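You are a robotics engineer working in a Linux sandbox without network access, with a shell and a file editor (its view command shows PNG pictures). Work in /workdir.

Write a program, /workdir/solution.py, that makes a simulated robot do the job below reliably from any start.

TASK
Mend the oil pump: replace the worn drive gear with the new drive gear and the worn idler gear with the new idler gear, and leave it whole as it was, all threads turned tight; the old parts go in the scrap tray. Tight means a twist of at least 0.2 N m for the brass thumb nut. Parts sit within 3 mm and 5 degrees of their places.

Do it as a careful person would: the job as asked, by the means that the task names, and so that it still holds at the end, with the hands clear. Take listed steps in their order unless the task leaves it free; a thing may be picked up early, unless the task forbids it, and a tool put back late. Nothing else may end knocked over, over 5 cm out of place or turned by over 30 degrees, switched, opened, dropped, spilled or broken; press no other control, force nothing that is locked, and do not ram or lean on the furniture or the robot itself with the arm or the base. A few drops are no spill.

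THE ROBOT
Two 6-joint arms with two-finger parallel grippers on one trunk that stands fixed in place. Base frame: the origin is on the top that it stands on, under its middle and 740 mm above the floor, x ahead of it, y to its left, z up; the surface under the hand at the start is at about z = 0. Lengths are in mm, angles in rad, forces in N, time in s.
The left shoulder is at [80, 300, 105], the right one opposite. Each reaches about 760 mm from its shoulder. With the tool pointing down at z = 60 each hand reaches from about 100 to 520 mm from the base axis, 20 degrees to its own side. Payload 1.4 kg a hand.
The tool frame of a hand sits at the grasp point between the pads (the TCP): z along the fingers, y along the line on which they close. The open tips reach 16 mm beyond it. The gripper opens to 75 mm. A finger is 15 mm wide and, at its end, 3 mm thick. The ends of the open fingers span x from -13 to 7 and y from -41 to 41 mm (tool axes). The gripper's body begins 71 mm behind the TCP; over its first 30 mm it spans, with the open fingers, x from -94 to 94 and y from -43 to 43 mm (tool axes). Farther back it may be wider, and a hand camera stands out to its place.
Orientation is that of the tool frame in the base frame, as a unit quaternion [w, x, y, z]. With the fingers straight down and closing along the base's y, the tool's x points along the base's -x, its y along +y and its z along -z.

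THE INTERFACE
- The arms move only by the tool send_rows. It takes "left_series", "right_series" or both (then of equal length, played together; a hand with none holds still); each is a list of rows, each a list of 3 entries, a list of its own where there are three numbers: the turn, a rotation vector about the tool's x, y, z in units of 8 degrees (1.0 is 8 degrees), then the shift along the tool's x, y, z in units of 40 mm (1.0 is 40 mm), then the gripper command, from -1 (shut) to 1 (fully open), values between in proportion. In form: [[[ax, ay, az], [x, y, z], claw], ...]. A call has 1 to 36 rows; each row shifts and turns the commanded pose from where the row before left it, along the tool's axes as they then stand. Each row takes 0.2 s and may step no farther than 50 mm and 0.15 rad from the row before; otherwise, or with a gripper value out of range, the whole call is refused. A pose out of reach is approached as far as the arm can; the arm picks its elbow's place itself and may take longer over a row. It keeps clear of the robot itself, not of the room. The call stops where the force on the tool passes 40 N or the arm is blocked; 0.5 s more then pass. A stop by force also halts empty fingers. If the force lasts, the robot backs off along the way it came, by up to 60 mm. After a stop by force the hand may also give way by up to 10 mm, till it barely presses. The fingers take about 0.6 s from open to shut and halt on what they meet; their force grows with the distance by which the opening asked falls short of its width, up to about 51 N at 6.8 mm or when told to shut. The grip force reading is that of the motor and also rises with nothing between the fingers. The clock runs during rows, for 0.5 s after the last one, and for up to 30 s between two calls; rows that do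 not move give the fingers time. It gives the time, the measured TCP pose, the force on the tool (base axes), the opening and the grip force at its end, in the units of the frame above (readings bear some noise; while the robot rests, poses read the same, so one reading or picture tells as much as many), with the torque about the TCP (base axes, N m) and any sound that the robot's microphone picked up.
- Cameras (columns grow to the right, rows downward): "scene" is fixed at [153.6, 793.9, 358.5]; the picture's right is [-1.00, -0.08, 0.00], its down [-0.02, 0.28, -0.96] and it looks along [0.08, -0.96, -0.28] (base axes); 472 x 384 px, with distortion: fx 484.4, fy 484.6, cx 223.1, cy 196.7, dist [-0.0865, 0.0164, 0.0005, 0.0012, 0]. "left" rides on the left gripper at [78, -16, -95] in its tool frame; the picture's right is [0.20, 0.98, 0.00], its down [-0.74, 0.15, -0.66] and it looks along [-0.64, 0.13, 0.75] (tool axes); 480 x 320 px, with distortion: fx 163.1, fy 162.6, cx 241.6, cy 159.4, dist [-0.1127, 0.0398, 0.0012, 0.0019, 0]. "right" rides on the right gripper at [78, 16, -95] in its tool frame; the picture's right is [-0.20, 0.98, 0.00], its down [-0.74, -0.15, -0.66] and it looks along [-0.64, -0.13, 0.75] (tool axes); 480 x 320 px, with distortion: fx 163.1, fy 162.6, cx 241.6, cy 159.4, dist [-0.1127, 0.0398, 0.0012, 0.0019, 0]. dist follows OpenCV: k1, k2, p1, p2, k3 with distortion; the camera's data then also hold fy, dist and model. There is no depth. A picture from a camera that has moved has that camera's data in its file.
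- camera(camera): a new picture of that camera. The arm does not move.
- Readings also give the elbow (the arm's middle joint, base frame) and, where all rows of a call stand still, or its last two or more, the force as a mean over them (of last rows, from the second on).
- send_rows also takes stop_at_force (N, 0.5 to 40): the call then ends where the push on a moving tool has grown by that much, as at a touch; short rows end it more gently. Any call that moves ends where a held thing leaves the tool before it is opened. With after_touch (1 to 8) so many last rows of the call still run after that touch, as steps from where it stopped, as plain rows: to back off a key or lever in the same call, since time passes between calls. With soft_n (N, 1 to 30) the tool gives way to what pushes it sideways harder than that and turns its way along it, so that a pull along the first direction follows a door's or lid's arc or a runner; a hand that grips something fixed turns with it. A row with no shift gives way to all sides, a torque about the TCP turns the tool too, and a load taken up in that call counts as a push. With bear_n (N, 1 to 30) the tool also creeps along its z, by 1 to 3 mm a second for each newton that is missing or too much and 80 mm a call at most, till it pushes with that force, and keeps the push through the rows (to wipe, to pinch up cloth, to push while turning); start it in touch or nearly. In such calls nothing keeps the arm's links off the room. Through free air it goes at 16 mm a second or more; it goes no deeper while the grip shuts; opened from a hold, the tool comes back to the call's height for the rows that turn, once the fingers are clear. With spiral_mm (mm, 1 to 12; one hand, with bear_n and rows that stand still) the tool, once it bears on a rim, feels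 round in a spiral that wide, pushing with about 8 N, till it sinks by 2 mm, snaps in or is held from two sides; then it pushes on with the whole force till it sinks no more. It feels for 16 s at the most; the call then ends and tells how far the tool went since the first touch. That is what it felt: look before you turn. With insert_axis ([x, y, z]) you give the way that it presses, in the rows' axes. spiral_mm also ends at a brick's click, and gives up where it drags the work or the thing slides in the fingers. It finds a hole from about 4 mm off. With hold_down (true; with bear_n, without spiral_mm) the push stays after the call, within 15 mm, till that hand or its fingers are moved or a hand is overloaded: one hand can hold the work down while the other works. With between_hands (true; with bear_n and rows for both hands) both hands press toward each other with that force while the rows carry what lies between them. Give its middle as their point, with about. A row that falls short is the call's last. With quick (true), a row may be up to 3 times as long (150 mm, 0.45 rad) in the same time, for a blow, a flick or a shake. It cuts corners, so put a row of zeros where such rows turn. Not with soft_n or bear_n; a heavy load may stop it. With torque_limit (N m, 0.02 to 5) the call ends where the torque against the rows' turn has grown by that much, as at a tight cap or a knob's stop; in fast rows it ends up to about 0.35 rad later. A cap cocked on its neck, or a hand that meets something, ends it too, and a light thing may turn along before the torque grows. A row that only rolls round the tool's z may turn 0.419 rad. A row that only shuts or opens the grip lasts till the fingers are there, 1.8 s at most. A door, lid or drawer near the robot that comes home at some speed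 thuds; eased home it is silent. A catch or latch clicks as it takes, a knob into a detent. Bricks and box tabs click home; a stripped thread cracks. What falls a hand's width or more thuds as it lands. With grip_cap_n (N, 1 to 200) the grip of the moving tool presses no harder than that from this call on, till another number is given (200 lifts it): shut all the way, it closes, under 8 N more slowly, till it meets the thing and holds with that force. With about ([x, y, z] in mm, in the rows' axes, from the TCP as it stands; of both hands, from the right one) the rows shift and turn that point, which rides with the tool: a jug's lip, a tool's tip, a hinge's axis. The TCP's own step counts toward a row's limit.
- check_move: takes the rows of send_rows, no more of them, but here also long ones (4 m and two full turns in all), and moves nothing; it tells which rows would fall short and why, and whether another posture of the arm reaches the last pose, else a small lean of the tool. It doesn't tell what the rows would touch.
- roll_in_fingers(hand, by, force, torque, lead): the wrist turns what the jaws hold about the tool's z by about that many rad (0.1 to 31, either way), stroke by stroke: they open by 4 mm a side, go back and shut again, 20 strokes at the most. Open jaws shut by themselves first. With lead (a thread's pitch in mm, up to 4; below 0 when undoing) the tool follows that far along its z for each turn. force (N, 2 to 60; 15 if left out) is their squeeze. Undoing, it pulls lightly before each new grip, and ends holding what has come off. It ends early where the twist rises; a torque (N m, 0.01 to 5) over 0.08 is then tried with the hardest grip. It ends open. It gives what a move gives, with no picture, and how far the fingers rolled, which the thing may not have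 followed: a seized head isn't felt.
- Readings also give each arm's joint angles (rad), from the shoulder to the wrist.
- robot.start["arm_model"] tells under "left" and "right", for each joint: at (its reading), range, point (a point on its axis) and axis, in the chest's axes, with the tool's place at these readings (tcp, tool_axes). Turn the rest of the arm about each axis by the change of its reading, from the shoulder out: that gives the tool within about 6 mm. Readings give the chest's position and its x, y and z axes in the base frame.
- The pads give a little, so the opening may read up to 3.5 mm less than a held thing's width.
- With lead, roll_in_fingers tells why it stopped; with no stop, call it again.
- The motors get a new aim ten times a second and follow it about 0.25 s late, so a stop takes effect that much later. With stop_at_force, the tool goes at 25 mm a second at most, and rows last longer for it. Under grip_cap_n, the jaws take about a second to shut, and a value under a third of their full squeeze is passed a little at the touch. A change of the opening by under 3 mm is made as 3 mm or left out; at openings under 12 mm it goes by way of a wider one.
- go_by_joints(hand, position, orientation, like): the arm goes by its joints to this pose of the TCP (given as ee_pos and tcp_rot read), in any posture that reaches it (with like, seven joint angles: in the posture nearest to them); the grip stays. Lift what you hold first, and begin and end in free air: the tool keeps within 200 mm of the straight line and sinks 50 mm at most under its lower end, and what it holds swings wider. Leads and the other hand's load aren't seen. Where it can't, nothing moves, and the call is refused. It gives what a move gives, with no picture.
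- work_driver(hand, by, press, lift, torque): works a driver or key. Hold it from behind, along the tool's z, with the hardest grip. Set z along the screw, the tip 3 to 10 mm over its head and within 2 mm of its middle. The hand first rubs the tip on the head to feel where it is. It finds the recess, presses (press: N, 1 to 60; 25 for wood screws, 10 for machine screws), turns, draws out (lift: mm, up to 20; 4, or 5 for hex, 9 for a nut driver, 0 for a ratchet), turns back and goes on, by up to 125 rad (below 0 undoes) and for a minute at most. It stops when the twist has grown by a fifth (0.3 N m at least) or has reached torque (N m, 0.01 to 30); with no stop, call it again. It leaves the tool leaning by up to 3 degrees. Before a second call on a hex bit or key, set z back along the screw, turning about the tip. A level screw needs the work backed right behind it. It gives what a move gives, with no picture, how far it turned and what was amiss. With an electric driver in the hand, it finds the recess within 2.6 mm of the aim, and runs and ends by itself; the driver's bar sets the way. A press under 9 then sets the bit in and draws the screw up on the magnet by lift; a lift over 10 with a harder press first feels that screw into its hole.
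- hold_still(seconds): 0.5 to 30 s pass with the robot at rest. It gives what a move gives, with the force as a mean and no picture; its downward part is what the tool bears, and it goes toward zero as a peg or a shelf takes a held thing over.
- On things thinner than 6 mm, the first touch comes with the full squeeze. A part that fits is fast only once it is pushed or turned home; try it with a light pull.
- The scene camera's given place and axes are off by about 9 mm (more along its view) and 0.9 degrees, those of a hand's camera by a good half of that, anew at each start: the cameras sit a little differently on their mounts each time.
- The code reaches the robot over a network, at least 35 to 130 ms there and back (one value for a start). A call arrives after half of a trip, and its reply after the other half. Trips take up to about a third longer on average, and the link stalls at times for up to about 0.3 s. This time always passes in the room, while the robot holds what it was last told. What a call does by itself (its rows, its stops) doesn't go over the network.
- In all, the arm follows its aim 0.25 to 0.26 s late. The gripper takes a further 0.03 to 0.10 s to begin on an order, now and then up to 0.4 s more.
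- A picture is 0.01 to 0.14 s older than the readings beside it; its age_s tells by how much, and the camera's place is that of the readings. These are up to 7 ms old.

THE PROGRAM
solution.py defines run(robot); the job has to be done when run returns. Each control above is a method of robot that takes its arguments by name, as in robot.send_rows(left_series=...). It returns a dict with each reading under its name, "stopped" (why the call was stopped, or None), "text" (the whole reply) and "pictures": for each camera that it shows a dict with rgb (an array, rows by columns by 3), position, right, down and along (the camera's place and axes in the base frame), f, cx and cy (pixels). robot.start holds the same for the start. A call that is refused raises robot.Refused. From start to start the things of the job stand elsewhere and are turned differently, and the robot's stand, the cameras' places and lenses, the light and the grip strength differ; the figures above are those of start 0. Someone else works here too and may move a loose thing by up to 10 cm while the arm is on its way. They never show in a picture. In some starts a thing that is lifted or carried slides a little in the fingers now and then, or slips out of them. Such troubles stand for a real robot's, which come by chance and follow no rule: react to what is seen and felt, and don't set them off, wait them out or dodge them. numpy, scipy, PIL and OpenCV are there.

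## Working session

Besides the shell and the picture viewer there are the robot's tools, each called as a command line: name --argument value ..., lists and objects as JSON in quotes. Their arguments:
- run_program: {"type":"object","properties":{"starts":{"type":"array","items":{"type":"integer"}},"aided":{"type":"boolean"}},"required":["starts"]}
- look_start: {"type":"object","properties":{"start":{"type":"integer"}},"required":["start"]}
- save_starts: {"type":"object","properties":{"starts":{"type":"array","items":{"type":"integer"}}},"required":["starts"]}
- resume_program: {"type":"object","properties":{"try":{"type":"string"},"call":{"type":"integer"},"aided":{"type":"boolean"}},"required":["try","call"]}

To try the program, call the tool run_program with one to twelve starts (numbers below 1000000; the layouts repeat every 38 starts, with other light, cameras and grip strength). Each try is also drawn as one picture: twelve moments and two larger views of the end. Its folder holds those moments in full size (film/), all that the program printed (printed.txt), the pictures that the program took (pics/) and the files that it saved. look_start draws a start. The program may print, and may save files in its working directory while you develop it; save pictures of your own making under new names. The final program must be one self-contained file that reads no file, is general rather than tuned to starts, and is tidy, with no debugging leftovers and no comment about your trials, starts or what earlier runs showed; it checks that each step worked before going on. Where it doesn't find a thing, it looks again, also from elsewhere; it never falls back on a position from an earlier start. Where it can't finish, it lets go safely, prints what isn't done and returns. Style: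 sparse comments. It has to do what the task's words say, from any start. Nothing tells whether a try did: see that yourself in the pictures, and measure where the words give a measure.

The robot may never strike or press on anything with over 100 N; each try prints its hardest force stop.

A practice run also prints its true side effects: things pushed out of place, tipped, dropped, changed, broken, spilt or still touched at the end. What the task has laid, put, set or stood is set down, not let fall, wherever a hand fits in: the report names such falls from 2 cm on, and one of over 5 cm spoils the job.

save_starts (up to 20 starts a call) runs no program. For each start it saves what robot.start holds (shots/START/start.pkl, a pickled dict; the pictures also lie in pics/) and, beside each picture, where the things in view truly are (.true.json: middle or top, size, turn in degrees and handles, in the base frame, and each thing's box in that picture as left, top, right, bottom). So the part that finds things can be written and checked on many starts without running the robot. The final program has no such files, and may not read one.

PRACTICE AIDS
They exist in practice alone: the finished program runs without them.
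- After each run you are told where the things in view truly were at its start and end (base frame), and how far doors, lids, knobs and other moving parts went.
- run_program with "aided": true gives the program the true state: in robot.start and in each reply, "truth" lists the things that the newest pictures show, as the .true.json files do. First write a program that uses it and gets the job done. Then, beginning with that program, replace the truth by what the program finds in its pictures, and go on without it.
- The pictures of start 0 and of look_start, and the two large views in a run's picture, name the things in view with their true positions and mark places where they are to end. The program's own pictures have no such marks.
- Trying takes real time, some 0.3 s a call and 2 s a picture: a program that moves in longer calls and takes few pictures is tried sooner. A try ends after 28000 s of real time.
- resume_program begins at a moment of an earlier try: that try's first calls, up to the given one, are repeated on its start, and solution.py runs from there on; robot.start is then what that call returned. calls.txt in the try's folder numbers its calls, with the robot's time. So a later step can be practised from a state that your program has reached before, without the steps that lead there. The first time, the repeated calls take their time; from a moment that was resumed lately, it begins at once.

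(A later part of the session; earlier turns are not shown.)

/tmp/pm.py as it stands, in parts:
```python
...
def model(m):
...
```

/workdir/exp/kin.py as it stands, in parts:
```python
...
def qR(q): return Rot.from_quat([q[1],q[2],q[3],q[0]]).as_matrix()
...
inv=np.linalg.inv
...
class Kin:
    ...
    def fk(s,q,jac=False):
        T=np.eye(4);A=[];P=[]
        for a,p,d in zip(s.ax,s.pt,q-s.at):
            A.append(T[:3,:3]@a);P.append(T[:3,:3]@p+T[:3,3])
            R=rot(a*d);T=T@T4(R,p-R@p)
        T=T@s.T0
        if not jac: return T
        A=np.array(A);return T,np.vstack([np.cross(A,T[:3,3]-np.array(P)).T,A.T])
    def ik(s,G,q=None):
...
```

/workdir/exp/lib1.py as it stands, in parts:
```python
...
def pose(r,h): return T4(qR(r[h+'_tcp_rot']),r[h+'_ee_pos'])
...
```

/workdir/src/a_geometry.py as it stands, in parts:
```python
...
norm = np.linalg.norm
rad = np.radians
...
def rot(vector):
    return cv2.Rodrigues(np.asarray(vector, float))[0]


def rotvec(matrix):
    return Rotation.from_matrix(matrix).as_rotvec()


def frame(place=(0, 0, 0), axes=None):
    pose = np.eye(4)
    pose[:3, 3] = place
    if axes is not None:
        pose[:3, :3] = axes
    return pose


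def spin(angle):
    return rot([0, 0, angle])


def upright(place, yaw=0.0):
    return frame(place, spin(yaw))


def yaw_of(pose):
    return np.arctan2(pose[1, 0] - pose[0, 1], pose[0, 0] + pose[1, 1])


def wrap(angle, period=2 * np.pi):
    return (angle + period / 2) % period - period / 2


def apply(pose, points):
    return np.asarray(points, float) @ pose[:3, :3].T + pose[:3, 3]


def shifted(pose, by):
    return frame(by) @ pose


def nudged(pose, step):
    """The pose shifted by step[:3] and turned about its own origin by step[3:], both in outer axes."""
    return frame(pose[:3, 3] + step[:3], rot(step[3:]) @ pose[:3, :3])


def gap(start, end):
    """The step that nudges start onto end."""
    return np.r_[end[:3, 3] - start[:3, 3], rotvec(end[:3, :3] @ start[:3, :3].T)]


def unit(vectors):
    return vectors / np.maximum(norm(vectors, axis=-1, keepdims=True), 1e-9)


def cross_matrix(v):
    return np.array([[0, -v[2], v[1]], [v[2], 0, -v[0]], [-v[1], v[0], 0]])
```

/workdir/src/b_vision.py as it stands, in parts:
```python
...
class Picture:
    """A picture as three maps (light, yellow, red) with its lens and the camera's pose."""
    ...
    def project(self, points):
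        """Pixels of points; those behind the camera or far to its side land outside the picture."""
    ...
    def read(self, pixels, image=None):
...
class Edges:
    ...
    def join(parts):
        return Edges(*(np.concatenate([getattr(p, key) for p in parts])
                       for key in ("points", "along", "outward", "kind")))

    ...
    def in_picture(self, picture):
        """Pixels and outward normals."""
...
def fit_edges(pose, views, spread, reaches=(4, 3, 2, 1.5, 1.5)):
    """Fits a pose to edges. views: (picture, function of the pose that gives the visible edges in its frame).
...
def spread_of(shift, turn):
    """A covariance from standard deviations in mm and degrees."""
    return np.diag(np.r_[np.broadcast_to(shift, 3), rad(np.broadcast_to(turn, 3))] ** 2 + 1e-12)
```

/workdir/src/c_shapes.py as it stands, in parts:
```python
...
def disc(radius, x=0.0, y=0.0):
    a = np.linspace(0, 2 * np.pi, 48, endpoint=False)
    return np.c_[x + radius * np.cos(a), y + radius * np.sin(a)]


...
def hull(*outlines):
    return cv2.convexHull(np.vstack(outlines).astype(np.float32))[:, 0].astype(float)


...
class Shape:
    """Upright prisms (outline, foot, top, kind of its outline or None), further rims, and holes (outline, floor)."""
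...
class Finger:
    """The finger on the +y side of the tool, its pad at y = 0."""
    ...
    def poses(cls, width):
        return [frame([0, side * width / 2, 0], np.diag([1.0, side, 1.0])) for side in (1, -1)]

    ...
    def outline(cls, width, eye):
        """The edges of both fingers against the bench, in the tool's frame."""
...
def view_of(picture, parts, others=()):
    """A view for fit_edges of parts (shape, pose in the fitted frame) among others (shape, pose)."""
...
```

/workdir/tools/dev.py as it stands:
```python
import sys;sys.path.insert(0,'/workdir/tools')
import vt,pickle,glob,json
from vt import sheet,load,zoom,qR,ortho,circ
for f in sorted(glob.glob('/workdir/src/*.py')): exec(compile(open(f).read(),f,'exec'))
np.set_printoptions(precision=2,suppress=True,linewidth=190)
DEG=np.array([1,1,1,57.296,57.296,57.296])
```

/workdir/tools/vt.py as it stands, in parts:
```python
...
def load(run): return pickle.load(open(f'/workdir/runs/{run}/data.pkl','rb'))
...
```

```bash
cd /workdir && sed -n 14,66p runs/006_start10/printed.txt | cut -c1-200
```

```text
go left 26.3 [288.7 287.  149.6] err [ 8.7 -3.  -0.4] [-1.37 -0.8   2.18] F [2.1, 0.1, 0.9] [-0.03, -0.01, 0.01] w 75.0 0.0 None
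go right 27.4 [ 276.6 -296.5  121.8] err [-3.4  3.5  1.8] [ 1.03  2.06 -0.57] F [3.0, 1.0, 1.1] [0.01, 0.03, -0.02] w 75.0 0.0 None
  28.2 [   0    0    0    0    0    0] [   2   21  -19   21  -18    7] [  -2  -21   19  -21   18   -7] [2.2, -0.8, 1.1] [0.06, 0.05, -0.02]
  29.1 [   0    0    0    0    0    0] [   2   21  -19   21  -18    7] [  -2  -21   19  -21   18   -7] [2.0, -0.2, 1.6] [0.05, 0.05, -0.03]
  29.9 [   0    0    0    0    0    0] [  -0   21  -19   21  -18    7] [   0  -21   19  -21   18   -7] [2.3, 0.9, 1.4] [0.03, 0.07, -0.01]
  30.8 [   0    0    0    0    0    0] [  -0   21  -17   21  -18    7] [   0  -21   17  -21   18   -7] [1.3, 0.1, 0.2] [0.04, 0.07, -0.02]
  31.6 [   4    4    4    8    8   10] [   2   21  -15   21  -11    7] [   2  -17   19  -13   19    3] [2.3, 0.2, 0.9] [0.02, 0.02, -0.01]
  32.5 [   8    8    8   16   16   20] [   5   21  -10   22   -2    9] [   3  -13   18   -6   18   11] [1.5, 0.4, 1.1] [0.08, 0.01, 0.03]
  33.4 [  12   12   12   24   24   30] [   5   21   -7   22    3   10] [   7   -9   19    2   21   20] [1.8, -0.7, 0.9] [0.03, 0.03, -0.02]
  34.3 [  16   16   16   32   32   40] [   7   21    0   24   12   28] [   9   -5   16    8   20   12] [1.2, -1.0, 0.9] [0.04, -0.03, 0.02]
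  35.1 [  20   20   20   40   40   50] [  12   21    2   26   21   38] [   8   -1   18   14   19   12] [0.1, 0.2, 1.3] [0.06, -0.04, 0.02]
  36.1 [  24   24   24   48   48   60] [  17   21    9   28   31   44] [   7    3   15   20   17   16] [1.3, -0.6, 1.3] [0.03, -0.01, -0.01]
  36.9 [  28   28   28   56   56   70] [  21   21    9   38   38   56] [   7    7   19   18   18   14] [0.0, -0.4, 0.7] [0.06, -0.03, 0.05]
  37.8 [  32   32   32   64   64   80] [  24   22   12   45   47   66] [   8   10   20   19   17   14] [1.2, 0.5, 0.4] [0.04, -0.06, 0.01]
  38.6 [  36   36   36   72   72   90] [  26   22   18   52   52   73] [  10   14   18   20   20   17] [-0.1, -1.4, 0.9] [0.02, -0.03, 0.03]
  39.5 [  40   40   40   80   80  100] [  30   26   21   61   63   86] [  10   14   19   19   17   14] [-0.6, -0.6, 1.3] [0.0, -0.05, 0.04]
  40.3 [  44   44   44   88   88  110] [  35   29   26   66   66   93] [   9   15   18   22   22   17] [0.8, 0.0, 1.0] [0.04, 0.0, 0.03]
  41.2 [  48   48   48   96   96  120] [  38   29   33   73   80  105] [  10   19   15   23   16   15] [0.2, -0.3, 1.4] [0.02, -0.05, 0.03]
  42.0 [  48   48   48   96   96  120] [  40   31   35   73   82  108] [   8   17   13   23   14   12] [0.0, -0.1, 1.0] [0.02, -0.08, -0.02]
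  42.9 [  48   48   48   96   96  120] [  40   31   35   75   82  108] [   8   17   13   21   14   12] [0.7, -0.4, 0.8] [0.03, -0.02, 0.03]
  43.7 [  48   48   48   96   96  120] [  40   31   35   75   82  110] [   8   17   13   21   14   10] [-0.3, 0.3, 0.9] [0.03, -0.02, 0.03]
  44.6 [  44   44   44   88   88  110] [  40   31   35   75   80  108] [   4   13    9   13    8    2] [-0.8, 0.4, 0.5] [-0.02, -0.04, 0.0]
  45.4 [  40   40   40   80   80  100] [  38   31   35   73   80  108] [   2    9    5    7   -0   -8] [0.0, 0.0, -0.3] [-0.03, -0.02, -0.02]
  46.3 [  36   36   36   72   72   90] [  38   31   35   73   78   99] [  -2    5    1   -1   -6   -9] [-0.3, -0.4, 0.7] [0.03, 0.0, -0.03]
  47.1 [  32   32   32   64   64   80] [  35   31   35   71   77   96] [  -3    1   -3   -7  -13  -16] [-0.3, 0.0, 0.1] [-0.01, 0.01, 0.0]
  48.0 [  28   28   28   56   56   70] [  35   31   35   70   75   84] [  -7   -3   -7  -14  -19  -14] [-0.2, 0.2, -0.1] [0.0, 0.05, 0.0]
  48.9 [  24   24   24   48   48   60] [  31   31   35   70   68   72] [  -7   -7  -11  -22  -20  -12] [0.1, 1.4, -0.7] [-0.05, 0.03, 0.0]
  49.7 [  20   20   20   40   40   50] [  24   29   35   63   59   58] [  -4   -9  -15  -23  -19   -8] [-0.6, 1.1, 0.4] [-0.04, 0.06, 0.01]
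  50.6 [  16   16   16   32   32   40] [  23   29   33   54   54   49] [  -7  -13  -17  -22  -22   -9] [0.1, 0.2, -0.7] [-0.04, 0.11, 0.0]
  51.5 [  12   12   12   24   24   30] [  21   29   30   49   45   42] [  -9  -17  -18  -25  -21  -12] [0.6, 0.8, -1.5] [-0.08, 0.04, -0.01]
  52.4 [   8    8    8   16   16   20] [  16   28   30   42   33   31] [  -8  -20  -22  -26  -17  -11] [0.6, 1.5, -1.2] [-0.06, 0.07, -0.04]
  53.2 [   4    4    4    8    8   10] [  10   26   23   31   28   23] [  -6  -22  -19  -23  -20  -13] [0.6, 1.3, -1.5] [-0.05, 0.08, -0.02]
  54.1 [   0    0    0    0    0    0] [   2   26   18   26   17    7] [  -2  -26  -18  -26  -17   -7] [0.4, 1.1, -0.8] [-0.06, 0.06, -0.01]
  55.0 [  -4   -4   -4   -8   -8  -10] [   2   15   14   12   10   -0] [  -6  -19  -18  -20  -18  -10] [0.5, -0.1, 0.4] [-0.02, 0.09, 0.0]
  55.9 [  -8   -8   -8  -16  -16  -20] [   2   15    9    9    7   -5] [ -10  -23  -17  -25  -23  -15] [0.1, 0.7, -2.3] [-0.03, 0.1, 0.0]
  56.8 [ -12  -12  -12  -24  -24  -30] [  -3    8    9    0   -4  -17] [  -9  -20  -21  -24  -20  -13] [-0.1, 1.1, -1.0] [-0.07, 0.02, -0.02]
  57.6 [ -16  -16  -16  -32  -32  -40] [ -14    8    4   -5  -14  -30] [  -2  -24  -20  -27  -18  -10] [-0.7, 0.2, -0.1] [0.01, 0.04, 0.0]
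  58.5 [ -20  -20  -20  -40  -40  -50] [ -14    5   -3  -14  -18  -33] [  -6  -25  -17  -26  -22  -17] [0.1, 1.5, -1.3] [-0.01, 0.05, 0.0]
  59.3 [ -24  -24  -24  -48  -48  -60] [ -19   -0   -3  -23  -32  -52] [  -5  -24  -21  -25  -16   -8] [-0.1, 0.3, -1.6] [-0.05, 0.05, -0.01]
  60.2 [ -28  -28  -28  -56  -56  -70] [ -23   -0  -14  -28  -37  -61] [  -5  -28  -14  -28  -19   -9] [-0.4, 1.2, -1.6] [-0.05, 0.08, -0.03]
  61.0 [ -32  -32  -32  -64  -64  -80] [ -24   -4  -15  -35  -42  -66] [  -8  -28  -17  -29  -22  -14] [0.8, 0.9, -1.5] [-0.02, 0.1, -0.03]
  61.9 [ -32  -32  -32  -64  -64  -80] [ -26   -9  -15  -40  -44  -72] [  -6  -23  -17  -24  -20   -8] [0.3, 1.3, -1.2] [-0.04, 0.02, -0.02]
  62.7 [ -32  -32  -32  -64  -64  -80] [ -26   -9  -17  -40  -44  -72] [  -6  -23  -15  -24  -20   -8] [0.2, 1.3, -1.1] [-0.05, 0.05, -0.06]
  63.6 [ -32  -32  -32  -64  -64  -80] [ -26  -11  -17  -40  -44  -72] [  -6  -21  -15  -24  -20   -8] [0.1, 0.2, -0.5] [-0.04, 0.03, -0.02]
  64.4 [ -28  -28  -28  -56  -56  -70] [ -26  -11  -17  -40  -44  -70] [  -2  -17  -11  -16  -12    0] [-0.1, 0.2, -0.8] [-0.05, 0.06, 0.0]
  65.3 [ -24  -24  -24  -48  -48  -60] [ -24  -11  -17  -40  -42  -70] [   0  -13   -7   -8   -6   10] [0.6, 0.2, 0.5] [0.0, 0.03, 0.03]
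  66.1 [ -20  -20  -20  -40  -40  -50] [ -24   -9  -17  -39  -42  -63] [   4  -11   -3   -1    2   13] [0.7, 0.3, -0.4] [0.02, -0.01, 0.03]
  67.0 [ -16  -16  -16  -32  -32  -40] [ -21   -9  -17  -39  -39  -56] [   5   -7    1    7    7   16] [0.0, -0.7, -0.9] [-0.02, -0.05, 0.03]
  68.0 [ -12  -12  -12  -24  -24  -30] [ -21   -9  -17  -39  -39  -49] [   9   -3    5   15   15   19] [0.0, -0.1, 0.6] [0.07, -0.03, 0.0]
  68.8 [  -8   -8   -8  -16  -16  -20] [ -16   -9  -17  -37  -33  -37] [   8    1    9   21   17   17] [0.3, -0.2, -0.2] [0.03, -0.05, 0.06]
  69.7 [  -4   -4   -4   -8   -8  -10] [ -14   -9  -17  -28  -26  -23] [  10    5   13   20   18   13] [0.8, -0.9, 0.3] [0.04, -0.04, 0.04]
  70.6 [   0    0    0    0    0    0] [ -10   -9  -17  -19  -21  -14] [  10    9   17   19   21   14] [0.1, -1.2, 0.7] [0.04, -0.08, 0.02]
go right 72.0 [ 261.6 -199.4  155. ] err [1.6 0.6 0. ] [ 1.49 -1.03  1.49] F [-1.2, -1.8, -0.9] [0.02, -0.06, 0.05] w 75.0 0.0 None
```

```bash
cd /workdir && python3 -c "
exec(open('tools/dev.py').read())
import kin
np.set_printoptions(precision=2)
D=load('006_start10')
s=D['shots'][12]
print({k:v for k,v in s['pic'].items() if k!='rgb'})
print(s['r']['text'])
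st=pickle.load(open('shots/10/start.pkl','rb'))
k=kin.Kin(st,'right')
for h,G,r in D['log'][20:40]:
    T=frame(r[h+'_ee_pos'],qR(r[h+'_tcp_rot']))
    print((k.ik(T)-np.array(r[h+'_joint angles'])[kin.J])*1000)
"

```

```text
{'position': array([ 159.8, -110. ,  218.6]), 'right': array([-0.91,  0.41, -0.01]), 'down': array([0.23, 0.53, 0.82]), 'along': array([ 0.34,  0.74, -0.58]), 'f': 163.1, 'cx': 241.6, 'cy': 159.4, 'fy': 162.6, 'dist': array([-0.11,  0.04,  0.  ,  0.  ,  0.  ]), 'model': 'radial', 'age_s': 0.034}
time_s: 81.1
left_ee_pos: [285.1, 287.5, 148.5]
left_tcp_rot: [0.003, -0.01, 1.0, -0.009]
left_force: [0.6, 0.3, -0.7]
left_mean force: [0.85, 0.25, 0.28]
left_torque: [-0.03, -0.04, -0.04]
left_width: 75.0
left_grip_force: 0.0
left_joint angles: [0.031, -0.014, 0.0, 1.745, 1.403, 1.553, 0.052]
left_elbow: [76.0, 299.1, 368.9]
right_ee_pos: [202.0, -19.7, 144.5]
right_tcp_rot: [0.108, -0.621, 0.775, 0.048]
right_force: [-0.4, -3.7, -1.2]
right_mean force: [-0.81, -2.53, -1.44]
right_torque: [0.01, 0.01, 0.0]
right_width: 75.0
right_grip_force: 0.0
right_joint angles: [1.136, 0.106, 0.0, 1.623, 1.175, 1.58, -0.216]
right_elbow: [79.9, -255.9, 367.7]
right joints allow a turn about the tool's z of: [2.269, -1.92]
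chest position: [-0.1, 0.1, 105.1]
chest axes: [[1.0, 0.0, 0.0], [0.0, 1.0, 0.0], [0.0, 0.0, 1.0]]
[-1.25 -2.11  0.63 -1.16 -1.07  0.1 ]
[-0.15 -0.25  0.36  1.04  0.4  -1.95]
[ 1.64 -0.7   0.73 -1.02  0.55  0.26]
[ 0.31 -1.35  0.26  0.45 -0.13  2.22]
[ 0.31 -1.31  0.62 -1.95 -0.13  2.22]
[-0.22 -0.05 -0.14 -0.73 -2.06 -2.38]
[-0.22 -0.01  0.22 -1.13 -0.06 -0.38]
[ 0.57  0.38  0.2   0.47 -0.03  0.41]
[-0.51  0.41  0.12 -0.01  0.7   0.19]
[ 0.02 -0.76 -0.38  1.06 -1.87  0.32]
[ 1.41  0.1  -1.14  1.56  0.91 -0.29]
[ 0.51 -1.56  0.64 -1.69 -0.85  0.09]
[ 0.68 -0.4  -0.72  0.41 -0.24  0.48]
[ 0.36  1.26  0.27  0.12 -0.3  -0.45]
[ 1.72 -0.99  1.26 -1.02  1.37  1.23]
[-0.07  0.45 -2.17  0.1   0.5   0.57]
[ 0.31 -0.84  0.11  0.75 -1.43 -1.64]
[ 0.23 -1.59  0.38 -1.12  0.52 -0.2 ]
[-0.97 -0.26 -0.39  1.19 -0.2  -0.8 ]
[ 0.73 -0.5   1.56 -0.53  0.85 -0.18]
```

```bash
cd /workdir && python3 -c "
exec(open('tools/dev.py').read())
import kin
np.set_printoptions(precision=6)
D=load('006_start10')
s=D['shots'][12]
print({k:v for k,v in s['pic'].items() if k!='rgb'})
np.set_printoptions(precision=2)
st=pickle.load(open('shots/10/start.pkl','rb'))
k=kin.Kin(st,'right')
M=pickle.load(open('/tmp/mount.pkl','rb'))
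for s in D['shots'][10:30]:
    h='right';r=s['r']
    T=frame(r[h+'_ee_pos'],qR(r[h+'_tcp_rot']));C=Picture(s['pic']).pose@inv(M[h]);F=k.fk(np.array(r[h+'_joint angles'])[kin.J])
    print(gap(T,C)*[1,1,1,1e3,1e3,1e3],gap(F,C)*[1,1,1,1e3,1e3,1e3],np.degrees(np.array(r[h+'_joint angles'])[kin.J]))
"

```

```text
{'position': array([ 159.8, -110. ,  218.6]), 'right': array([-0.9103,  0.4137, -0.012 ]), 'down': array([0.2305, 0.5308, 0.8155]), 'along': array([ 0.3438,  0.7396, -0.5787]), 'f': 163.1, 'cx': 241.6, 'cy': 159.4, 'fy': 162.6, 'dist': array([-0.1127,  0.0398,  0.0012,  0.0019,  0.    ]), 'model': 'radial', 'age_s': 0.034}
[-0.32 -0.05  0.11 -0.85  0.11  0.51] [-0.22 -0.07 -0.17 -1.48 -1.32  1.33] [ 62.62  -3.32 103.48  56.78  91.27 -32.37]
[-0.05  0.32  0.05  0.79 -1.14 -0.73] [-0.28  0.18 -0.27 -1.26  0.88  0.85] [ 58.5    1.78  97.52  67.38  90.41 -43.32]
[-0.14  0.22  0.05  0.57 -0.19  0.6 ] [-0.4   0.29 -0.04 -0.52 -0.51  0.7 ] [ 65.09   6.07  92.99  67.32  90.53 -12.38]
[-0.16  0.09  0.25  0.41 -1.59 -1.69] [-0.32  0.22 -0.07 -0.66  0.27  0.12] [ 62.11   8.08  82.68  72.82  90.41 -16.79]
[-0.1  -0.08 -0.09  0.39 -0.94  0.03] [-0.03 -0.23  0.13  0.02  0.19  0.53] [59.01 18.68 71.39 83.08 90.58 -0.29]
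[-0.25  0.1  -0.01 -0.83 -0.84 -0.08] [-0.26  0.32  0.16  0.94 -0.4   1.09] [65.2  30.08 58.1  84.8  90.7   0.52]
[-0.05 -0.44 -0.22  0.08 -1.57  0.08] [-0.07 -0.23 -0.41  0.51  0.65 -0.88] [54.32  8.71 84.11 74.71 89.32 33.69]
[-0.05 -0.08  0.14  0.3   0.67  1.01] [-0.26 -0.26 -0.17 -1.69  0.54 -0.63] [54.89  2.69 93.39 69.79 89.21 27.39]
[-0.02  0.35  0.19 -0.35 -1.16 -0.62] [ 0.12  0.64  0.31  1.26 -1.57  0.79] [70.02 11.17 88.18 59.82 92.7  -1.6 ]
[0.17 0.03 0.13 0.83 0.08 1.27] [-0.1   0.07  0.16  0.5   0.4  -1.22] [68.41 11.29 85.6  59.7  92.7  -2.92]
[ 0.22  0.06  0.26  0.44 -0.46  1.33] [ 0.18  0.23  0.25  1.11 -0.53 -0.62] [56.89 11.4  85.2  64.23 89.9  -2.52]
[-0.32  0.04  0.36  1.42  0.2  -0.65] [-0.17 -0.22  0.13 -0.26 -0.64 -1.45] [58.61 11.29 83.31 68.93 89.78 53.4 ]
[-0.18  0.31 -0.07  0.12  0.26  0.22] [-0.22 -0.05 -0.13 -1.14 -0.12 -0.07] [ 67.49  15.13  79.3   63.88  92.7  -49.5 ]
[-0.05  0.09 -0.1  -0.79  0.43 -1.23] [-0.3   0.32  0.    0.45  0.    0.63] [61.71 15.53 78.21 63.83 91.5  12.72]
[-0.19  0.05  0.15  1.54 -1.31  0.13] [-0.44  0.05  0.4   0.8   0.76 -0.26] [58.9  16.39 76.32 82.28 91.1  34.09]
[ 0.04  0.16 -0.04 -0.7   0.55  0.09] [-0.05 -0.07  0.09  0.71 -0.13 -0.35] [56.21 11.69 85.71 72.19 90.01 -9.8 ]
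[-0.24  0.12  0.35  0.38  0.55 -0.4 ] [-0.41  0.48  0.47  1.1  -0.02  0.4 ] [ 63.08  12.61  83.02  71.51  90.18 -32.6 ]
[ 0.04  0.22  0.01 -0.11 -0.73  0.42] [-0.13  0.15 -0.28 -0.63  0.28 -0.5 ] [64.11 14.61 76.78 70.19 90.53 19.31]
[-0.25 -0.01 -0.03  0.64  1.14 -0.45] [-0.1  -0.14 -0.16 -0.25 -0.73  0.39] [61.82  2.29 93.11 69.33 90.3  34.89]
[-0.08 -0.08  0.24  0.47 -0.51 -0.76] [-0.43  0.13 -0.07 -0.66 -0.09  0.42] [50.88 10.71 87.78 71.62 89.5  11.57]
```

```bash
cd /workdir && cat > src/d_arm.py <<'EOF'


# ---------------------------------------------------------------- arms

SIDES = ("left", "right")
JOINTS = [0, 1, 3, 4, 5, 6]
DOWN = np.diag([-1.0, 1.0, -1.0])
OPEN = 75.0


def pointing(place, heading, lean=0.0):
    """A tool pose with the fingers down, the camera looking toward heading, the fingers leaning that way."""
    return frame(place, spin(heading) @ rot([0, -lean, 0]) @ DOWN)


class Chain:
    """An arm's joints."""

    def __init__(self, model, chest):
        self.rest, self.limits = np.array(model["at"])[JOINTS], np.array(model["range"])[JOINTS].T
        self.points, self.axes = np.array(model["point"])[JOINTS] + chest, unit(np.array(model["axis"])[JOINTS])
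        u, _, v = np.linalg.svd(np.array(model["tool_axes"]).T)
        self.tool = frame(np.add(model["tcp"], chest), u @ v)
        self.foot = self.points[0] * [1, 1, 0]

    def links(self, q):
        """The tool's pose, and a point on and the direction of each joint's axis."""
        turned, moved, points, axes = np.eye(3), np.zeros(3), np.empty((6, 3)), np.empty((6, 3))
        for i, angle in enumerate(q - self.rest):
            points[i], axes[i] = turned @ self.points[i] + moved, turned @ self.axes[i]
            turned = turned @ rot(self.axes[i] * angle)
            moved = points[i] - turned @ self.points[i]
        return frame(moved, turned) @ self.tool, points, axes

    def pose(self, q):
        return self.links(q)[0]

    def jacobian(self, q):
        pose, points, axes = self.links(q)
        return pose, np.vstack([np.cross(axes, pose[:3, 3] - points).T, axes.T])

    def seed(self, goal):
        wrist = apply(goal, apply(inv(self.tool), self.points[5])) - self.foot
        tool = self.points[5] - self.foot
        q = np.array([self.rest[0], 0.3, 1.4, 1.3, np.pi / 2, 0.0])
        q[0] += self.axes[0, 2] * wrap(np.arctan2(wrist[1], wrist[0]) - np.arctan2(tool[1], tool[0]))
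        pose, _, axes = self.links(q)
        q[5] = axes[5, 2] * wrap(np.arctan2(*goal[1::-1, 1]) - np.arctan2(*pose[1::-1, 1]))
        return q

    def solve(self, goal, q=None, spare=0.005):
        """Joint angles for a pose. At the joints' limits the place is kept and the tool leans."""
        low, high = self.limits[0] + spare, self.limits[1] - spare
        q = (self.seed(goal) if q is None else q).clip(low, high)
        weights = np.array([1, 1, 1, 20, 20, 20.0])
        for _ in range(40):
            pose, jacobian = self.jacobian(q)
            error, jacobian, free = gap(pose, goal) * weights, jacobian * weights[:, None], np.ones(6, bool)
            for _ in range(3):
                part = jacobian * free
                step = np.linalg.solve(part.T @ part + 0.5 * np.eye(6), part.T @ error)
                stuck = ((q <= low) & (step < 0)) | ((q >= high) & (step > 0))
                if not stuck.any():
                    break
                free &= ~stuck
            size = np.abs(step).max()
            q = (q + step * min(1, 0.3 / max(size, 1e-9))).clip(low, high)
            if size < 1e-4:
                break
        return q


class Arm:
    """Moves one arm by true poses: it allows for the readings' errors and leads the joints over their friction."""

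    DRAG = np.array([8, 21, 18, 22, 19, 13]) * 1e-3

    def __init__(self, robot, side):
        self.robot, self.side = robot, side
        self.chain = Chain(robot.start["arm_model"][side], np.array(robot.start["chest position"]))
        self.errors = np.zeros(6)
        self.tool_error = np.eye(4)
        self.lead = np.array([-self.DRAG, self.DRAG])
        self.opening = OPEN
        self.q = self.chain.rest
        self.note(robot.start)
        self.aim, self.goal = self.chain.pose(self.q), self.q
        self.given_mount = inv(self.aim) @ Picture(robot.start["pictures"][side]).pose
        self.mount = self.given_mount

    def note(self, reply):
        self.reply = reply
        w, x, y, z = reply[self.side + "_tcp_rot"]
        read = frame(reply[self.side + "_ee_pos"], Rotation.from_quat([x, y, z, w]).as_matrix())
        angles = np.array(reply[self.side + "_joint angles"])[JOINTS]
        self.q = (self.chain.solve(read, angles, -0.1) + angles) / 2
        self.width, self.force = reply[self.side + "_width"], np.array(reply[self.side + "_force"])
        return reply

    def pose_at(self, q):
        return self.chain.pose(q + self.errors) @ self.tool_error

    @property
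    def pose(self):
        return self.pose_at(self.q)

    def solve(self, goal, q=None, spare=0.03):
        """Joint readings for a true pose."""
        q = self.chain.solve(goal @ inv(self.tool_error), None if q is None else q + self.errors, -0.1)
        for _ in range(2):
            read = self.chain.pose(q - self.errors)
            read[:3, 3] += goal[:3, 3] - self.pose_at(q - self.errors)[:3, 3]
            q = self.chain.solve(read, q - self.errors, spare) + self.errors
        return q - self.errors

    def line(self, start, end, step):
        """Joint readings along a straight line of the tool."""
        a, b = self.chain.pose(start)[:3, 3], self.chain.pose(end)[:3, 3]
        count = max(1, int(np.ceil(max(norm(b - a) / step, np.abs(end - start).max() / min(0.13, step / 80)))))
        path = []
        for share in np.arange(1, count) / count:
            q = start + share * (end - start)
            path.append(self.chain.solve(frame(a + share * (b - a), self.chain.pose(q)[:3, :3]), q, 0.02))
        return path + [end]

    def rows(self, aims):
        rows = []
        for aim in aims:
            step = gap(self.aim, aim)
            count = int(max(norm(step[:3]) / 49, norm(step[3:]) / 0.147)) + 1
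            for _ in range(count):
                shift, turn = step.reshape(2, 3) @ self.aim[:3, :3] / count
                rows.append([(turn / rad(8)).tolist(), (shift / 40).tolist(), 2 * self.opening / OPEN - 1])
                self.aim = nudged(self.aim, step / count)
        return rows

    def send(self, aims, **options):
        rows = self.rows(aims)
        for first in range(0, len(rows), 36):
            self.note(self.robot.send_rows(**{self.side + "_series": rows[first:first + 36]}, **options))
            if self.reply["stopped"]:
                return False
        return True

    def aim_for(self, q):
        return self.chain.pose(q.clip(self.chain.limits[0] + 0.004, self.chain.limits[1] - 0.004))

    def follow(self, path, learn=True, **options):
        """Plays joint readings, then eases the aim to where no joint creeps. False if the robot stopped it."""
        middle, start = self.lead.mean(0), self.q
        at, way, aims, command = start, np.zeros(6), [], start + middle
        for q in path:
            moving = np.abs(q - at) > 0.0012
            way = np.where(moving, np.sign(q - at), way)
            at = np.where(moving, q, at)
            command = np.where(way == 0, command, at + np.where(way > 0, self.lead[1], self.lead[0]))
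            aims.append(self.aim_for(command))
        self.goal = path[-1]
        done = self.send(aims + [aims[-1], self.aim_for(self.goal + middle)], **options)
        if done and learn:
            short = (self.goal - self.q).clip(-0.012, 0.012)
            self.lead += 0.4 * short * np.array([way < 0, way > 0])
        return done

    def move(self, goal, step=40.0, within=None, **options):
        end = self.solve(goal, self.q if norm(gap(self.pose, goal)[3:]) < 0.5 else None)
        done = self.follow(self.line(self.q, end, step), **options)
        for _ in range(4 if within else 0):
            miss = gap(self.pose, self.pose_at(end))
            if not done or (norm(miss[:3]) < within and norm(miss[3:]) < within / 80):
                break
            done = self.follow([end], **options)
        return done

    def grip(self, opening, **options):
        self.opening = opening
        return self.send([self.aim], **options)

    def look(self):
        raw = self.robot.camera(camera=self.side)["pictures"][self.side]
        picture = Picture(raw)
        self.q = self.chain.solve(picture.pose @ inv(self.given_mount), self.q, -0.1)
        picture.pose = self.pose @ self.mount
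        picture.hand = [(Finger, self.pose @ at) for at in Finger.poses(self.width)]
        return picture

    def find_mount(self, openings=(OPEN, 45.0, 20.0)):
        """Finds where the camera truly sits from the fingers in its picture."""
        pictures = []
        for opening in openings:
            self.grip(opening)
            pictures.append((self.look(), self.width))
            pictures[-1][0].pose = self.given_mount
        steps = np.arange(-18, 18.1, 1.5)
        shifts, score = np.array(list(itertools.product(steps, repeat=3))), 0
        for picture, width in pictures:
            edges = Finger.outline(width, picture.eye)[::4]
            normals, pixels = edges.in_picture(picture)[1], picture.project(edges.points + shifts[:, None])
            light = np.ascontiguousarray(picture.maps[..., 0])
            rise = picture.read(pixels + 2 * normals, light) - picture.read(pixels - 2 * normals, light)
            score += rise.clip(-0.2, 0.4).mean(1)
        views = [(p, lambda pose, p=p, w=w: Finger.outline(w, apply(inv(pose), p.eye))) for p, w in pictures]
        fit = fit_edges(frame(shifts[score.argmax()]), views, spread_of(6, 0.5))
        self.mount = inv(fit.pose) @ self.given_mount
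        return fit.support


class Survey:
    """A Kalman filter for the pump's place and both arms' reading errors, fed by fits of the pump.

    Each arm has lasting joint errors, a tool error, and joint errors that hold only near one posture.
    """

    LOCAL = np.array([2.5, 2, 2, 2.5, 2.5, 2.5]) * 1e-3

    def __init__(self, arms, pump, doubt=25.0):
        self.arms = arms
        self.first = {arm: 3 + 18 * i for i, arm in enumerate(arms)}
        self.postures = {arm: arm.q for arm in arms}
        self.state = np.r_[pump[:2, 3], yaw_of(pump), np.zeros(36)]
        one = np.r_[np.full(6, 0.025), 1.0, 1.0, 1.5, 0.005, 0.01, 0.005, self.LOCAL]
        self.spread = np.diag(np.r_[doubt, doubt, doubt / 200, one, one] ** 2)

    @property
    def pump(self):
        return upright([*self.state[:2], 0], self.state[2])

    def publish(self):
        for arm, i in self.first.items():
            arm.errors = self.state[i:i + 6] + self.state[i + 12:i + 18]
            arm.tool_error = nudged(np.eye(4), self.state[i + 6:i + 12])

    def age(self, arm):
        keep = np.exp(-0.02 - norm(arm.q - self.postures[arm]) / 0.7)
        self.postures[arm] = arm.q
        local = np.arange(12, 18) + self.first[arm]
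        self.state[local] *= keep
        self.spread[local] *= keep
        self.spread[:, local] *= keep
        self.spread[local, local] += (1 - keep ** 2) * self.LOCAL ** 2
        self.publish()

    def slopes(self, arm, point):
        """How the apparent pose of a thing at that point changes with the state."""
        pose, jacobian = arm.chain.jacobian(arm.q + arm.errors)
        carry = -np.eye(6)
        carry[:3, 3:] = cross_matrix(point - pose[:3, 3])
        slopes, i = np.zeros((6, len(self.state))), self.first[arm]
        slopes[:, i:i + 18] = carry @ np.c_[jacobian, np.kron(np.eye(2), pose[:3, :3]), jacobian]
        return slopes

    def doubt(self, arm):
        slopes = self.slopes(arm, self.pump[:3, 3])
        slopes[[0, 1, 5], [0, 1, 2]] = 1
        return slopes, slopes @ self.spread @ slopes.T

    def update(self, arm, fit):
        slopes, expected = self.doubt(arm)
        noise = inv(fit.information + inv(spread_of(50, 20)))
        gain = self.spread @ slopes.T @ inv(expected + noise)
        self.state += gain @ gap(self.pump, fit.pose)
        self.spread -= gain @ slopes @ self.spread
        self.spread = (self.spread + self.spread.T) / 2
        self.publish()
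EOF
python3 - <<'EOF'
import re
p='/workdir/src/a_geometry.py';s=open(p).read()
s=s.replace('''def rotvec(matrix):
    return Rotation.from_matrix(matrix).as_rotvec()
''','''def rotvec(m):
    axis = np.array([m[2, 1] - m[1, 2], m[0, 2] - m[2, 0], m[1, 0] - m[0, 1]])
    size, cosine = norm(axis), m[0, 0] + m[1, 1] + m[2, 2] - 1
    if cosine < -1.9:
        return Rotation.from_matrix(m).as_rotvec()
    return axis * np.arctan2(size, cosine) / max(size, 1e-12)
''')
open(p,'w').write(s)
EOF
cat > /tmp/t.py <<'EOF'
exec(open('/workdir/tools/dev.py').read())
import time
class R: start=pickle.load(open('shots/10/start.pkl','rb'))
for side in SIDES:
    a=Arm(R,side);a.errors=np.array([.02,-.02,.03,.04,.01,.02])
    t=time.time()
    for p,h in(([220,62,110],0),([220,62,110],1),([220,62,110],-1),([320,-38,130],.8),([320,-38,160],.8),([320,-38,140],2.2),([492,118,60],0),([3,90,60],-2),([3,90,60],2)):
        G=pointing(p,h);q=a.solve(G);print(side,p,h,q,gap(a.pose_at(q),G)*DEG)
    print(time.time()-t)
EOF
python3 /tmp/t.py
```

```text
left [220, 62, 110] 0 [0.84 0.18 1.68 1.23 1.56 0.84] [ 0. -0. -0. -0. -0.  0.]
left [220, 62, 110] 1 [0.81 0.02 1.85 1.22 1.56 1.81] [ 0.  0.  0.  0.  0. -0.]
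left [220, 62, 110] -1 [ 0.96  0.25  1.6   1.24  1.56 -0.04] [0. 0. 0. 0. 0. 0.]
left [320, -38, 130] 0.8 [0.79 0.65 0.94 1.5  1.56 1.59] [ 0. -0.  0.  0.  0. -0.]
left [320, -38, 160] 0.8 [0.79 0.59 0.92 1.51 1.55 1.6 ] [ 0.    0.01  0.03  3.4   2.55 -0.41]
left [320, -38, 140] 2.2 [0.67 0.6  1.08 1.51 1.2  2.03] [  0.     0.01   0.02  19.1  -10.85  46.62]
left [492, 118, 60] 0 [0.34 1.09 0.43 1.51 1.56 0.35] [-0.    0.01  0.03  1.46  3.52 -0.25]
left [3, 90, 60] -2 [ 1.84  0.01  2.06  1.01  1.56 -0.16] [ 0. -0.  0.  0. -0.  0.]
left [3, 90, 60] 2 [ 2.1  -0.25  2.31  1.04  1.68 -2.03] [-0.07  0.02 -0.02  3.58  6.21 -9.24]
0.03346586227416992
right [220, 62, 110] 0 [1.04 0.6  1.11 1.39 1.56 1.04] [ 0.  0.  0. -0.  0.  0.]
right [220, 62, 110] 1 [1.12 0.72 0.9  1.47 1.56 0.12] [ 0.  0.  0. -0.  0.  0.]
right [220, 62, 110] -1 [1.03 0.41 1.38 1.3  1.56 2.03] [ 0.   -0.    0.   -0.06 -0.11 -0.3 ]
right [320, -38, 130] 0.8 [ 0.77  0.6   1.02  1.47  1.56 -0.03] [ 0.  0.  0. -0.  0. -0.]
right [320, -38, 160] 0.8 [ 0.77  0.55  0.96  1.51  1.56 -0.03] [ 0.01 -0.    0.05 -2.75  2.73  0.02]
right [320, -38, 140] 2.2 [ 0.88  0.44  1.22  1.43  1.56 -1.32] [ 0.  0.  0. -0.  0. -0.]
right [492, 118, 60] 0 [0.7  1.26 0.17 1.3  1.55 0.74] [ 30.81  25.43  14.96 -14.21  15.03   2.57]
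right [3, 90, 60] -2 [ 1.86  0.45  1.56  1.11  1.72 -2.03] [-0.02  0.01 -0.   -2.86  9.11 22.12]
right [3, 90, 60] 2 [ 1.72  0.69  1.15  1.25  1.56 -0.28] [ 0.  0.  0. -0. -0. -0.]
0.03917407989501953
```

```bash
cd /workdir && cat > src/e_parts.py <<'EOF'


# ---------------------------------------------------------------- the pump's parts

STUDS = (62.0, -62.0)
BORES = {"drive": 16.0, "idler": -16.0}
DECK, NUT_SEAT = 69.0, 87.0
BODY = hull(*(disc(27, 0, y) for y in BORES.values()), *(disc(11.9, 0, y) for y in STUDS))
BOLTS = [(x, y) for x in (-38.55, 38.55) for y in (-83.35, 83.35)]

JIG = Shape([(box(-49.5, 49.5, -94.05, 94.05), 1.3, 7.9, YELLOW_IN), (BODY, 8, DECK, None),
             (box(-50, 0, -10, 10), 35, 60, None), (box(0, 80, -5, 5), 20, 45, None), (disc(24, 75), 10, 16, None)]
            + [(disc(5.5, *at), 8, 13, None) for at in BOLTS],
            [rim(box(-47.6, -37.05, -35.3, 35.3), 8.1, YELLOW_OUT)]
            + [rim(disc(7.47, *at), 9.15, YELLOW_OUT, 1.5) for at in BOLTS], spacing=2.5)
COVER = Shape([(BODY, 0, 10, None)] + [(disc(12, 0, y), 10, 18, None) for y in BORES.values()]
              + [(disc(10, 0, y), 10, 18, None) for y in STUDS],
              [rim(BODY, 10.27), rim(disc(7.02, 0, BORES["idler"]), 18.35, YELLOW_IN, 1)])
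NUT = Shape([(disc(13.55), 6.45, 16, YELLOW_IN)], [rim(disc(4.0), 16, DARK_IN, 1)])
EOF
cat > tools/build.py <<'EOF'
import glob,sys
src=''.join(open(f).read() for f in sorted(glob.glob('/workdir/src/*.py')))
open('/workdir/exp/sol.py','w').write(src)
if len(sys.argv)>1:
    if sys.argv[1]=='final': open('/workdir/solution.py','w').write(src)
    else: open('/workdir/solution.py','w').write(f"import sys\nsys.path.insert(0,'/workdir/exp')\n"+open(f'/workdir/exp/{sys.argv[1]}.py').read())
EOF
cat > exp/harness.py <<'EOF'
"""Development only: records calls, keeps checkpoints."""
import pickle,glob,os,json,traceback,numpy as np
np.set_printoptions(precision=2,suppress=True,linewidth=200)
DEG=np.array([1,1,1,57.296,57.296,57.296])
REC=None
def _rec(): return REC
class Rec:
    def __init__(s,robot):
        global REC
        REC=s;s.robot=robot;s.start=robot.start;s.Refused=robot.Refused;s.n=0;s.log=[];s.shots=[];s.truth={};s.last=None
        s.seen(robot.start)
    def __reduce__(s): return (_rec,())
    def seen(s,r):
        t=r.get('truth')
        if t: s.raw_truth=t
    def __getattr__(s,name):
        f=getattr(s.robot,name)
        def call(**k):
            r=f(**k);s.n+=1;s.seen(r)
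            s.log.append((s.n,name,k,{a:b for a,b in r.items() if a!='pictures'}))
            if name!='camera' and 'time_s' in r: s.last=r
            return r
        return call
    def keep(s,tag,picture,**k):
        s.shots.append(dict(tag=tag,n=s.n,rgb=picture.rgb,pose=picture.pose.copy(),raw=dict(f=picture.focal[0],fy=picture.focal[1],cx=picture.centre[0],cy=picture.centre[1],dist=picture.dist),hand=list(picture.hand),truth=getattr(s,'raw_truth',None),**k))
    def checkpoint(s,name,state):
        pickle.dump((s.n,state),open(f'ck_{name}.pkl','wb'));print('CHECKPOINT',name,'call',s.n)
    def restore(s,run,name):
        s.n,state=pickle.load(open(glob.glob(f'/workdir/runs/{run}*/ck_{name}.pkl')[0],'rb'));return state
    def save(s): pickle.dump(dict(log=s.log,shots=s.shots),open('data.pkl','wb'))
def guarded(f):
    def run(robot):
        rec=Rec(robot)
        try: f(rec)
        except Exception: print(traceback.format_exc())
        finally: rec.save()
    return run
def show(tag,a,goal=None):
    from sol import gap
    r=a.reply;h=a.side
    print(f"[{REC.n} {r['time_s']}] {tag} {h[0]}",a.pose[:3,3],'' if goal is None else gap(goal,a.pose)*DEG,'F',r[h+'_force'],r[h+'_torque'],'w',r[h+'_width'],r[h+'_grip_force'],r['stopped'] or '')
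def extra(r):
    "the reply's text without the plain readings"
    return ' | '.join(l for l in r['text'].split('\n') if not l.startswith(('left_','right_','chest','time_s')))
EOF
cat > exp/e1.py <<'EOF'
from sol import *
from harness import *
CLOSED=[(JIG,np.eye(4)),(COVER,frame([0,0,DECK]))]+[(NUT,frame([0,y,NUT_SEAT])) for y in STUDS]
def sight(rec,a,S,parts,tag='pump'):
    S.age(a);p=a.look();_,D=S.doubt(a)
    sd=np.sqrt(np.diag(D))
    wide=sd[:3].max()>2.5
    f=fit_edges(S.pump,[view_of(p,parts)],4*D+spread_of(2,.5),(12,10,8,6,4,3,2,1.5,1.5) if wide else (5,4,3,2,1.5,1.5))
    print('   sight',tag,gap(S.pump,f.pose)*DEG,'exp',sd*DEG,round(f.support,2),f.count)
    if f.support>.5: S.update(a,f)
    p.pose=a.pose@a.mount;p.hand=[(Finger,a.pose@at) for at in Finger.poses(a.width)]
    rec.keep(tag,p,q=a.q,side=a.side,pump=S.pump,tool=a.pose,fit=gap(S.pump,f.pose))
    return p
def setup(rec,pump,sides=('right',)):
    arms={s:Arm(rec,s) for s in SIDES}
    for s,a in arms.items():
        y=a.chain.foot[1]
        a.move(pointing([250,y,160],0,-.1))
        if s in sides:
            print('mount',a.find_mount(),a.mount[:3,3]-a.given_mount[:3,3]);a.grip(OPEN)
    S=Survey(list(arms.values()),frame(pump),5)
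    for s in sides:
        a=arms[s];d=np.array(pump)-a.chain.foot;h=np.arctan2(d[1],d[0])
        for dh,back,ln in((0,30,.1),(.9,10,0),(-.9,10,0),(0,0,0)):
            G=pointing(np.array(pump)+[0,0,150]-back*unit(d),h+dh,ln);a.move(G);show('view',a,G);sight(rec,a,S,CLOSED)
        print(S.pump[:3,3],S.state[2],a.errors*1e3,gap(np.eye(4),a.tool_error)*DEG)
    return arms,S
EOF
cat > exp/x1.py <<'EOF'
from e1 import *
@guarded
def run(rec):
    arms,S=setup(rec,[270,-100,0]);a=arms['right']
    rec.checkpoint('setup',(arms,S))
    G0=pointing([270,-162,130],0.6);a.move(G0);show('go',a,G0)
    rng=np.random.default_rng(0)
    for sc in (10,10,10,10,4,4,4,4,2,2,2,2,1,1,1,1):
        G=nudged(G0,np.r_[rng.normal(0,sc*.6,3).clip(-8,8),rng.normal(0,sc*.002,3)]);a.move(G);show(f'go{sc}',a,G);print('     ',(a.q-a.goal)*1e3)
    print(a.lead*1e3)
    for sc in (10,4,2,1):
        G=nudged(G0,np.r_[rng.normal(0,sc*.6,3).clip(-8,8),rng.normal(0,sc*.002,3)]);a.move(G,within=.6);show(f'within{sc}',a,G);sight(rec,a,S,CLOSED)
    print(a.lead*1e3)
    print('aim',a.aim[:3,3])
    r=rec.check_move(right_series=[[[0,0,0],[0,0,0],1]]);print(r)
    r=rec.check_move(right_series=[[[0,0,0],[0,0,-10],1]]);print(r)
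    for d in ([0,0,0],[5,0,0],[0,0,10]):
        T=shifted(a.chain.pose(a.q),d);x,y,z,w=Rotation.from_matrix(T[:3,:3]).as_quat()
        q0=a.q
        r=a.note(rec.go_by_joints(hand='right',position=T[:3,3].tolist(),orientation=[w,x,y,z]));a.aim=T;show('gbj',a);print(extra(r),gap(T,a.chain.pose(a.q))*DEG)
    a.move(G0,within=.6);sight(rec,a,S,CLOSED)
    rec.checkpoint('above',(arms,S))
EOF
python3 tools/build.py x1
```

```text
(no output)
```

run_program --starts '[0]' --aided true

```text
start 0: the program ran to its end; ended at 68 s after 64 calls; force stops 0; side effects: none; picture: runs/007_start0/film.png
truly, at the start (base frame, mm): new drive gear middle [261.0, 268.0, 34.0], turned -5.0 degrees; new idler gear middle [192.0, -234.0, 25.0], turned -59.0 degrees; pump cover middle [270.0, -100.0, 79.0], turned -90.0 degrees; brass thumb nut middle [270.0, -38.0, 95.0], turned -90.0 degrees; brass thumb nut middle [270.0, -162.0, 95.0], turned -90.0 degrees; worn drive gear middle [270.0, -84.0, 69.0], turned -90.0 degrees; scrap tray middle [203.0, -424.0, 15.0], turned -101.0 degrees; leaflet middle [521.0, -12.0, 133.0], turned -102.0 degrees
truly, at the end (base frame, mm): new drive gear middle [261.0, 268.0, 34.0], turned -5.0 degrees; new idler gear middle [192.0, -234.0, 25.0], turned -59.0 degrees; pump cover middle [270.0, -100.0, 79.0], turned -90.0 degrees; brass thumb nut middle [270.0, -38.0, 95.0], turned -90.0 degrees; brass thumb nut middle [270.0, -162.0, 95.0], turned -90.0 degrees; worn drive gear middle [270.0, -84.0, 69.0], turned -90.0 degrees; leaflet middle [521.0, -12.0, 133.0], turned -102.0 degrees; scrap tray middle [203.0, -424.0, 15.0], turned -101.0 degrees
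.0]}, {'name': 'scrap tray', 'centre': [203.0, -424.0, 15.0], 'size': [150.0, 130.0, 30.0], 'yaw': -101.0, 'tilt': 0, 'foot_top_z': [0.0, 30.0]}, {'name': 'exhaust valve box', 'centre': [10.0, -500.0, 14.0], 'size': [105.0, 28.0, 28.0], 'yaw': -96.0, 'tilt': 0, 'foot_top_z': [0.0, 28.0]}], 'pictures': {}}
{'stopped': None, 'text': 'right hand would fall short: row 1 (row 1: joint 4 at its end (1 is at the shoulder); short by 359.0 mm and 0.0 rad; no clear posture reaches the last pose from here)', 'right hand would fall short': 'row 1 (row 1: joint 4 at its end (1 is at the shoulder); short by 359.0 mm and 0.0 rad; no clear posture reaches the last pose from here)', 'truth': [{'name': 'new drive gear', 'centre': [261.0, 268.0, 34.0], 'size': [38.0, 36.0, 68.0], 'yaw': -5.0, 'tilt': 0, 'foot_top_z': [0.0, 68.0]}, {'name': 'new idler gear', 'centre': [192.0, -234.0, 25.0], 'size': [38.0, 36.0, 49.0], 'yaw': -59.0, 'tilt': 0, 'foot_top_z': [0.0, 49.0]}, {'name': 'pump cover', 'centre': [270.0, -100.0, 79.0], 'size': [146.0, 54.0, 18.0], 'yaw': -90.0, 'tilt': 0, 'foot_top_z': [69.0, 88.0]}, {'name': 'brass thumb nut', 'centre': [270.0, -38.0, 95.0], 'size': [27.0, 27.0, 16.0], 'yaw': -90.0, 'tilt': 0, 'foot_top_z': [87.0, 103.0]}, {'name': 'brass thumb nut', 'centre': [270.0, -162.0, 95.0], 'size': [27.0, 27.0, 16.0], 'yaw': -90.0, 'tilt': 0, 'foot_top_z': [87.0, 103.0]}, {'name': 'worn drive gear', 'centre': [270.0, -84.0, 69.0], 'size': [38.0, 36.0, 68.0], 'yaw': -90.0, 'tilt': 0, 'foot_top_z': [35.0, 103.0]}, {'name': 'leaflet', 'centre': [521.0, -12.0, 133.0], 'size': [420.0, 193.0, 265.0], 'yaw': -102.0, 'tilt': 0, 'foot_top_z': [0.0, 265.0]}, {'name': 'scrap tray', 'centre': [203.0, -424.0, 15.0], 'size': [150.0, 130.0, 30.0], 'yaw': -101.0, 'tilt': 0, 'foot_top_z': [0.0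, 30.0]}, {'name': 'exhaust valve box', 'centre': [10.0, -500.0, 14.0], 'size': [105.0, 28.0, 28.0], 'yaw': -96.0, 'tilt': 0, 'foot_top_z': [0.0, 28.0]}], 'pictures': {}}
[57 61.7] gbj r [ 269.92 -162.65  130.86]  F [-0.5, 0.2, 0.4] [0.02, 0.02, -0.02] w 75.0 0.0 
 [ 0.08  0.15  0.14 -0.02 -0.03 -0.09]
[58 62.5] gbj r [ 270.67 -163.18  130.78]  F [-2.0, -0.5, -0.9] [0.01, -0.01, -0.02] w 75.0 0.1 
 [-4.26 -0.53 -0.07 -0.    0.   -0.17]
[59 63.3] gbj r [ 271.81 -161.8   136.17]  F [-1.8, -0.5, -0.5] [-0.01, -0.05, 0.0] w 75.0 0.0 
 [ 1.14  1.36 -4.64  0.32 -0.4   0.05]
   sight pump [-0.03  0.3  -0.14  0.04 -0.04  0.01] exp [0.31 0.3  0.3  0.07 0.08 0.08] 0.95 543
CHECKPOINT above call 64
```

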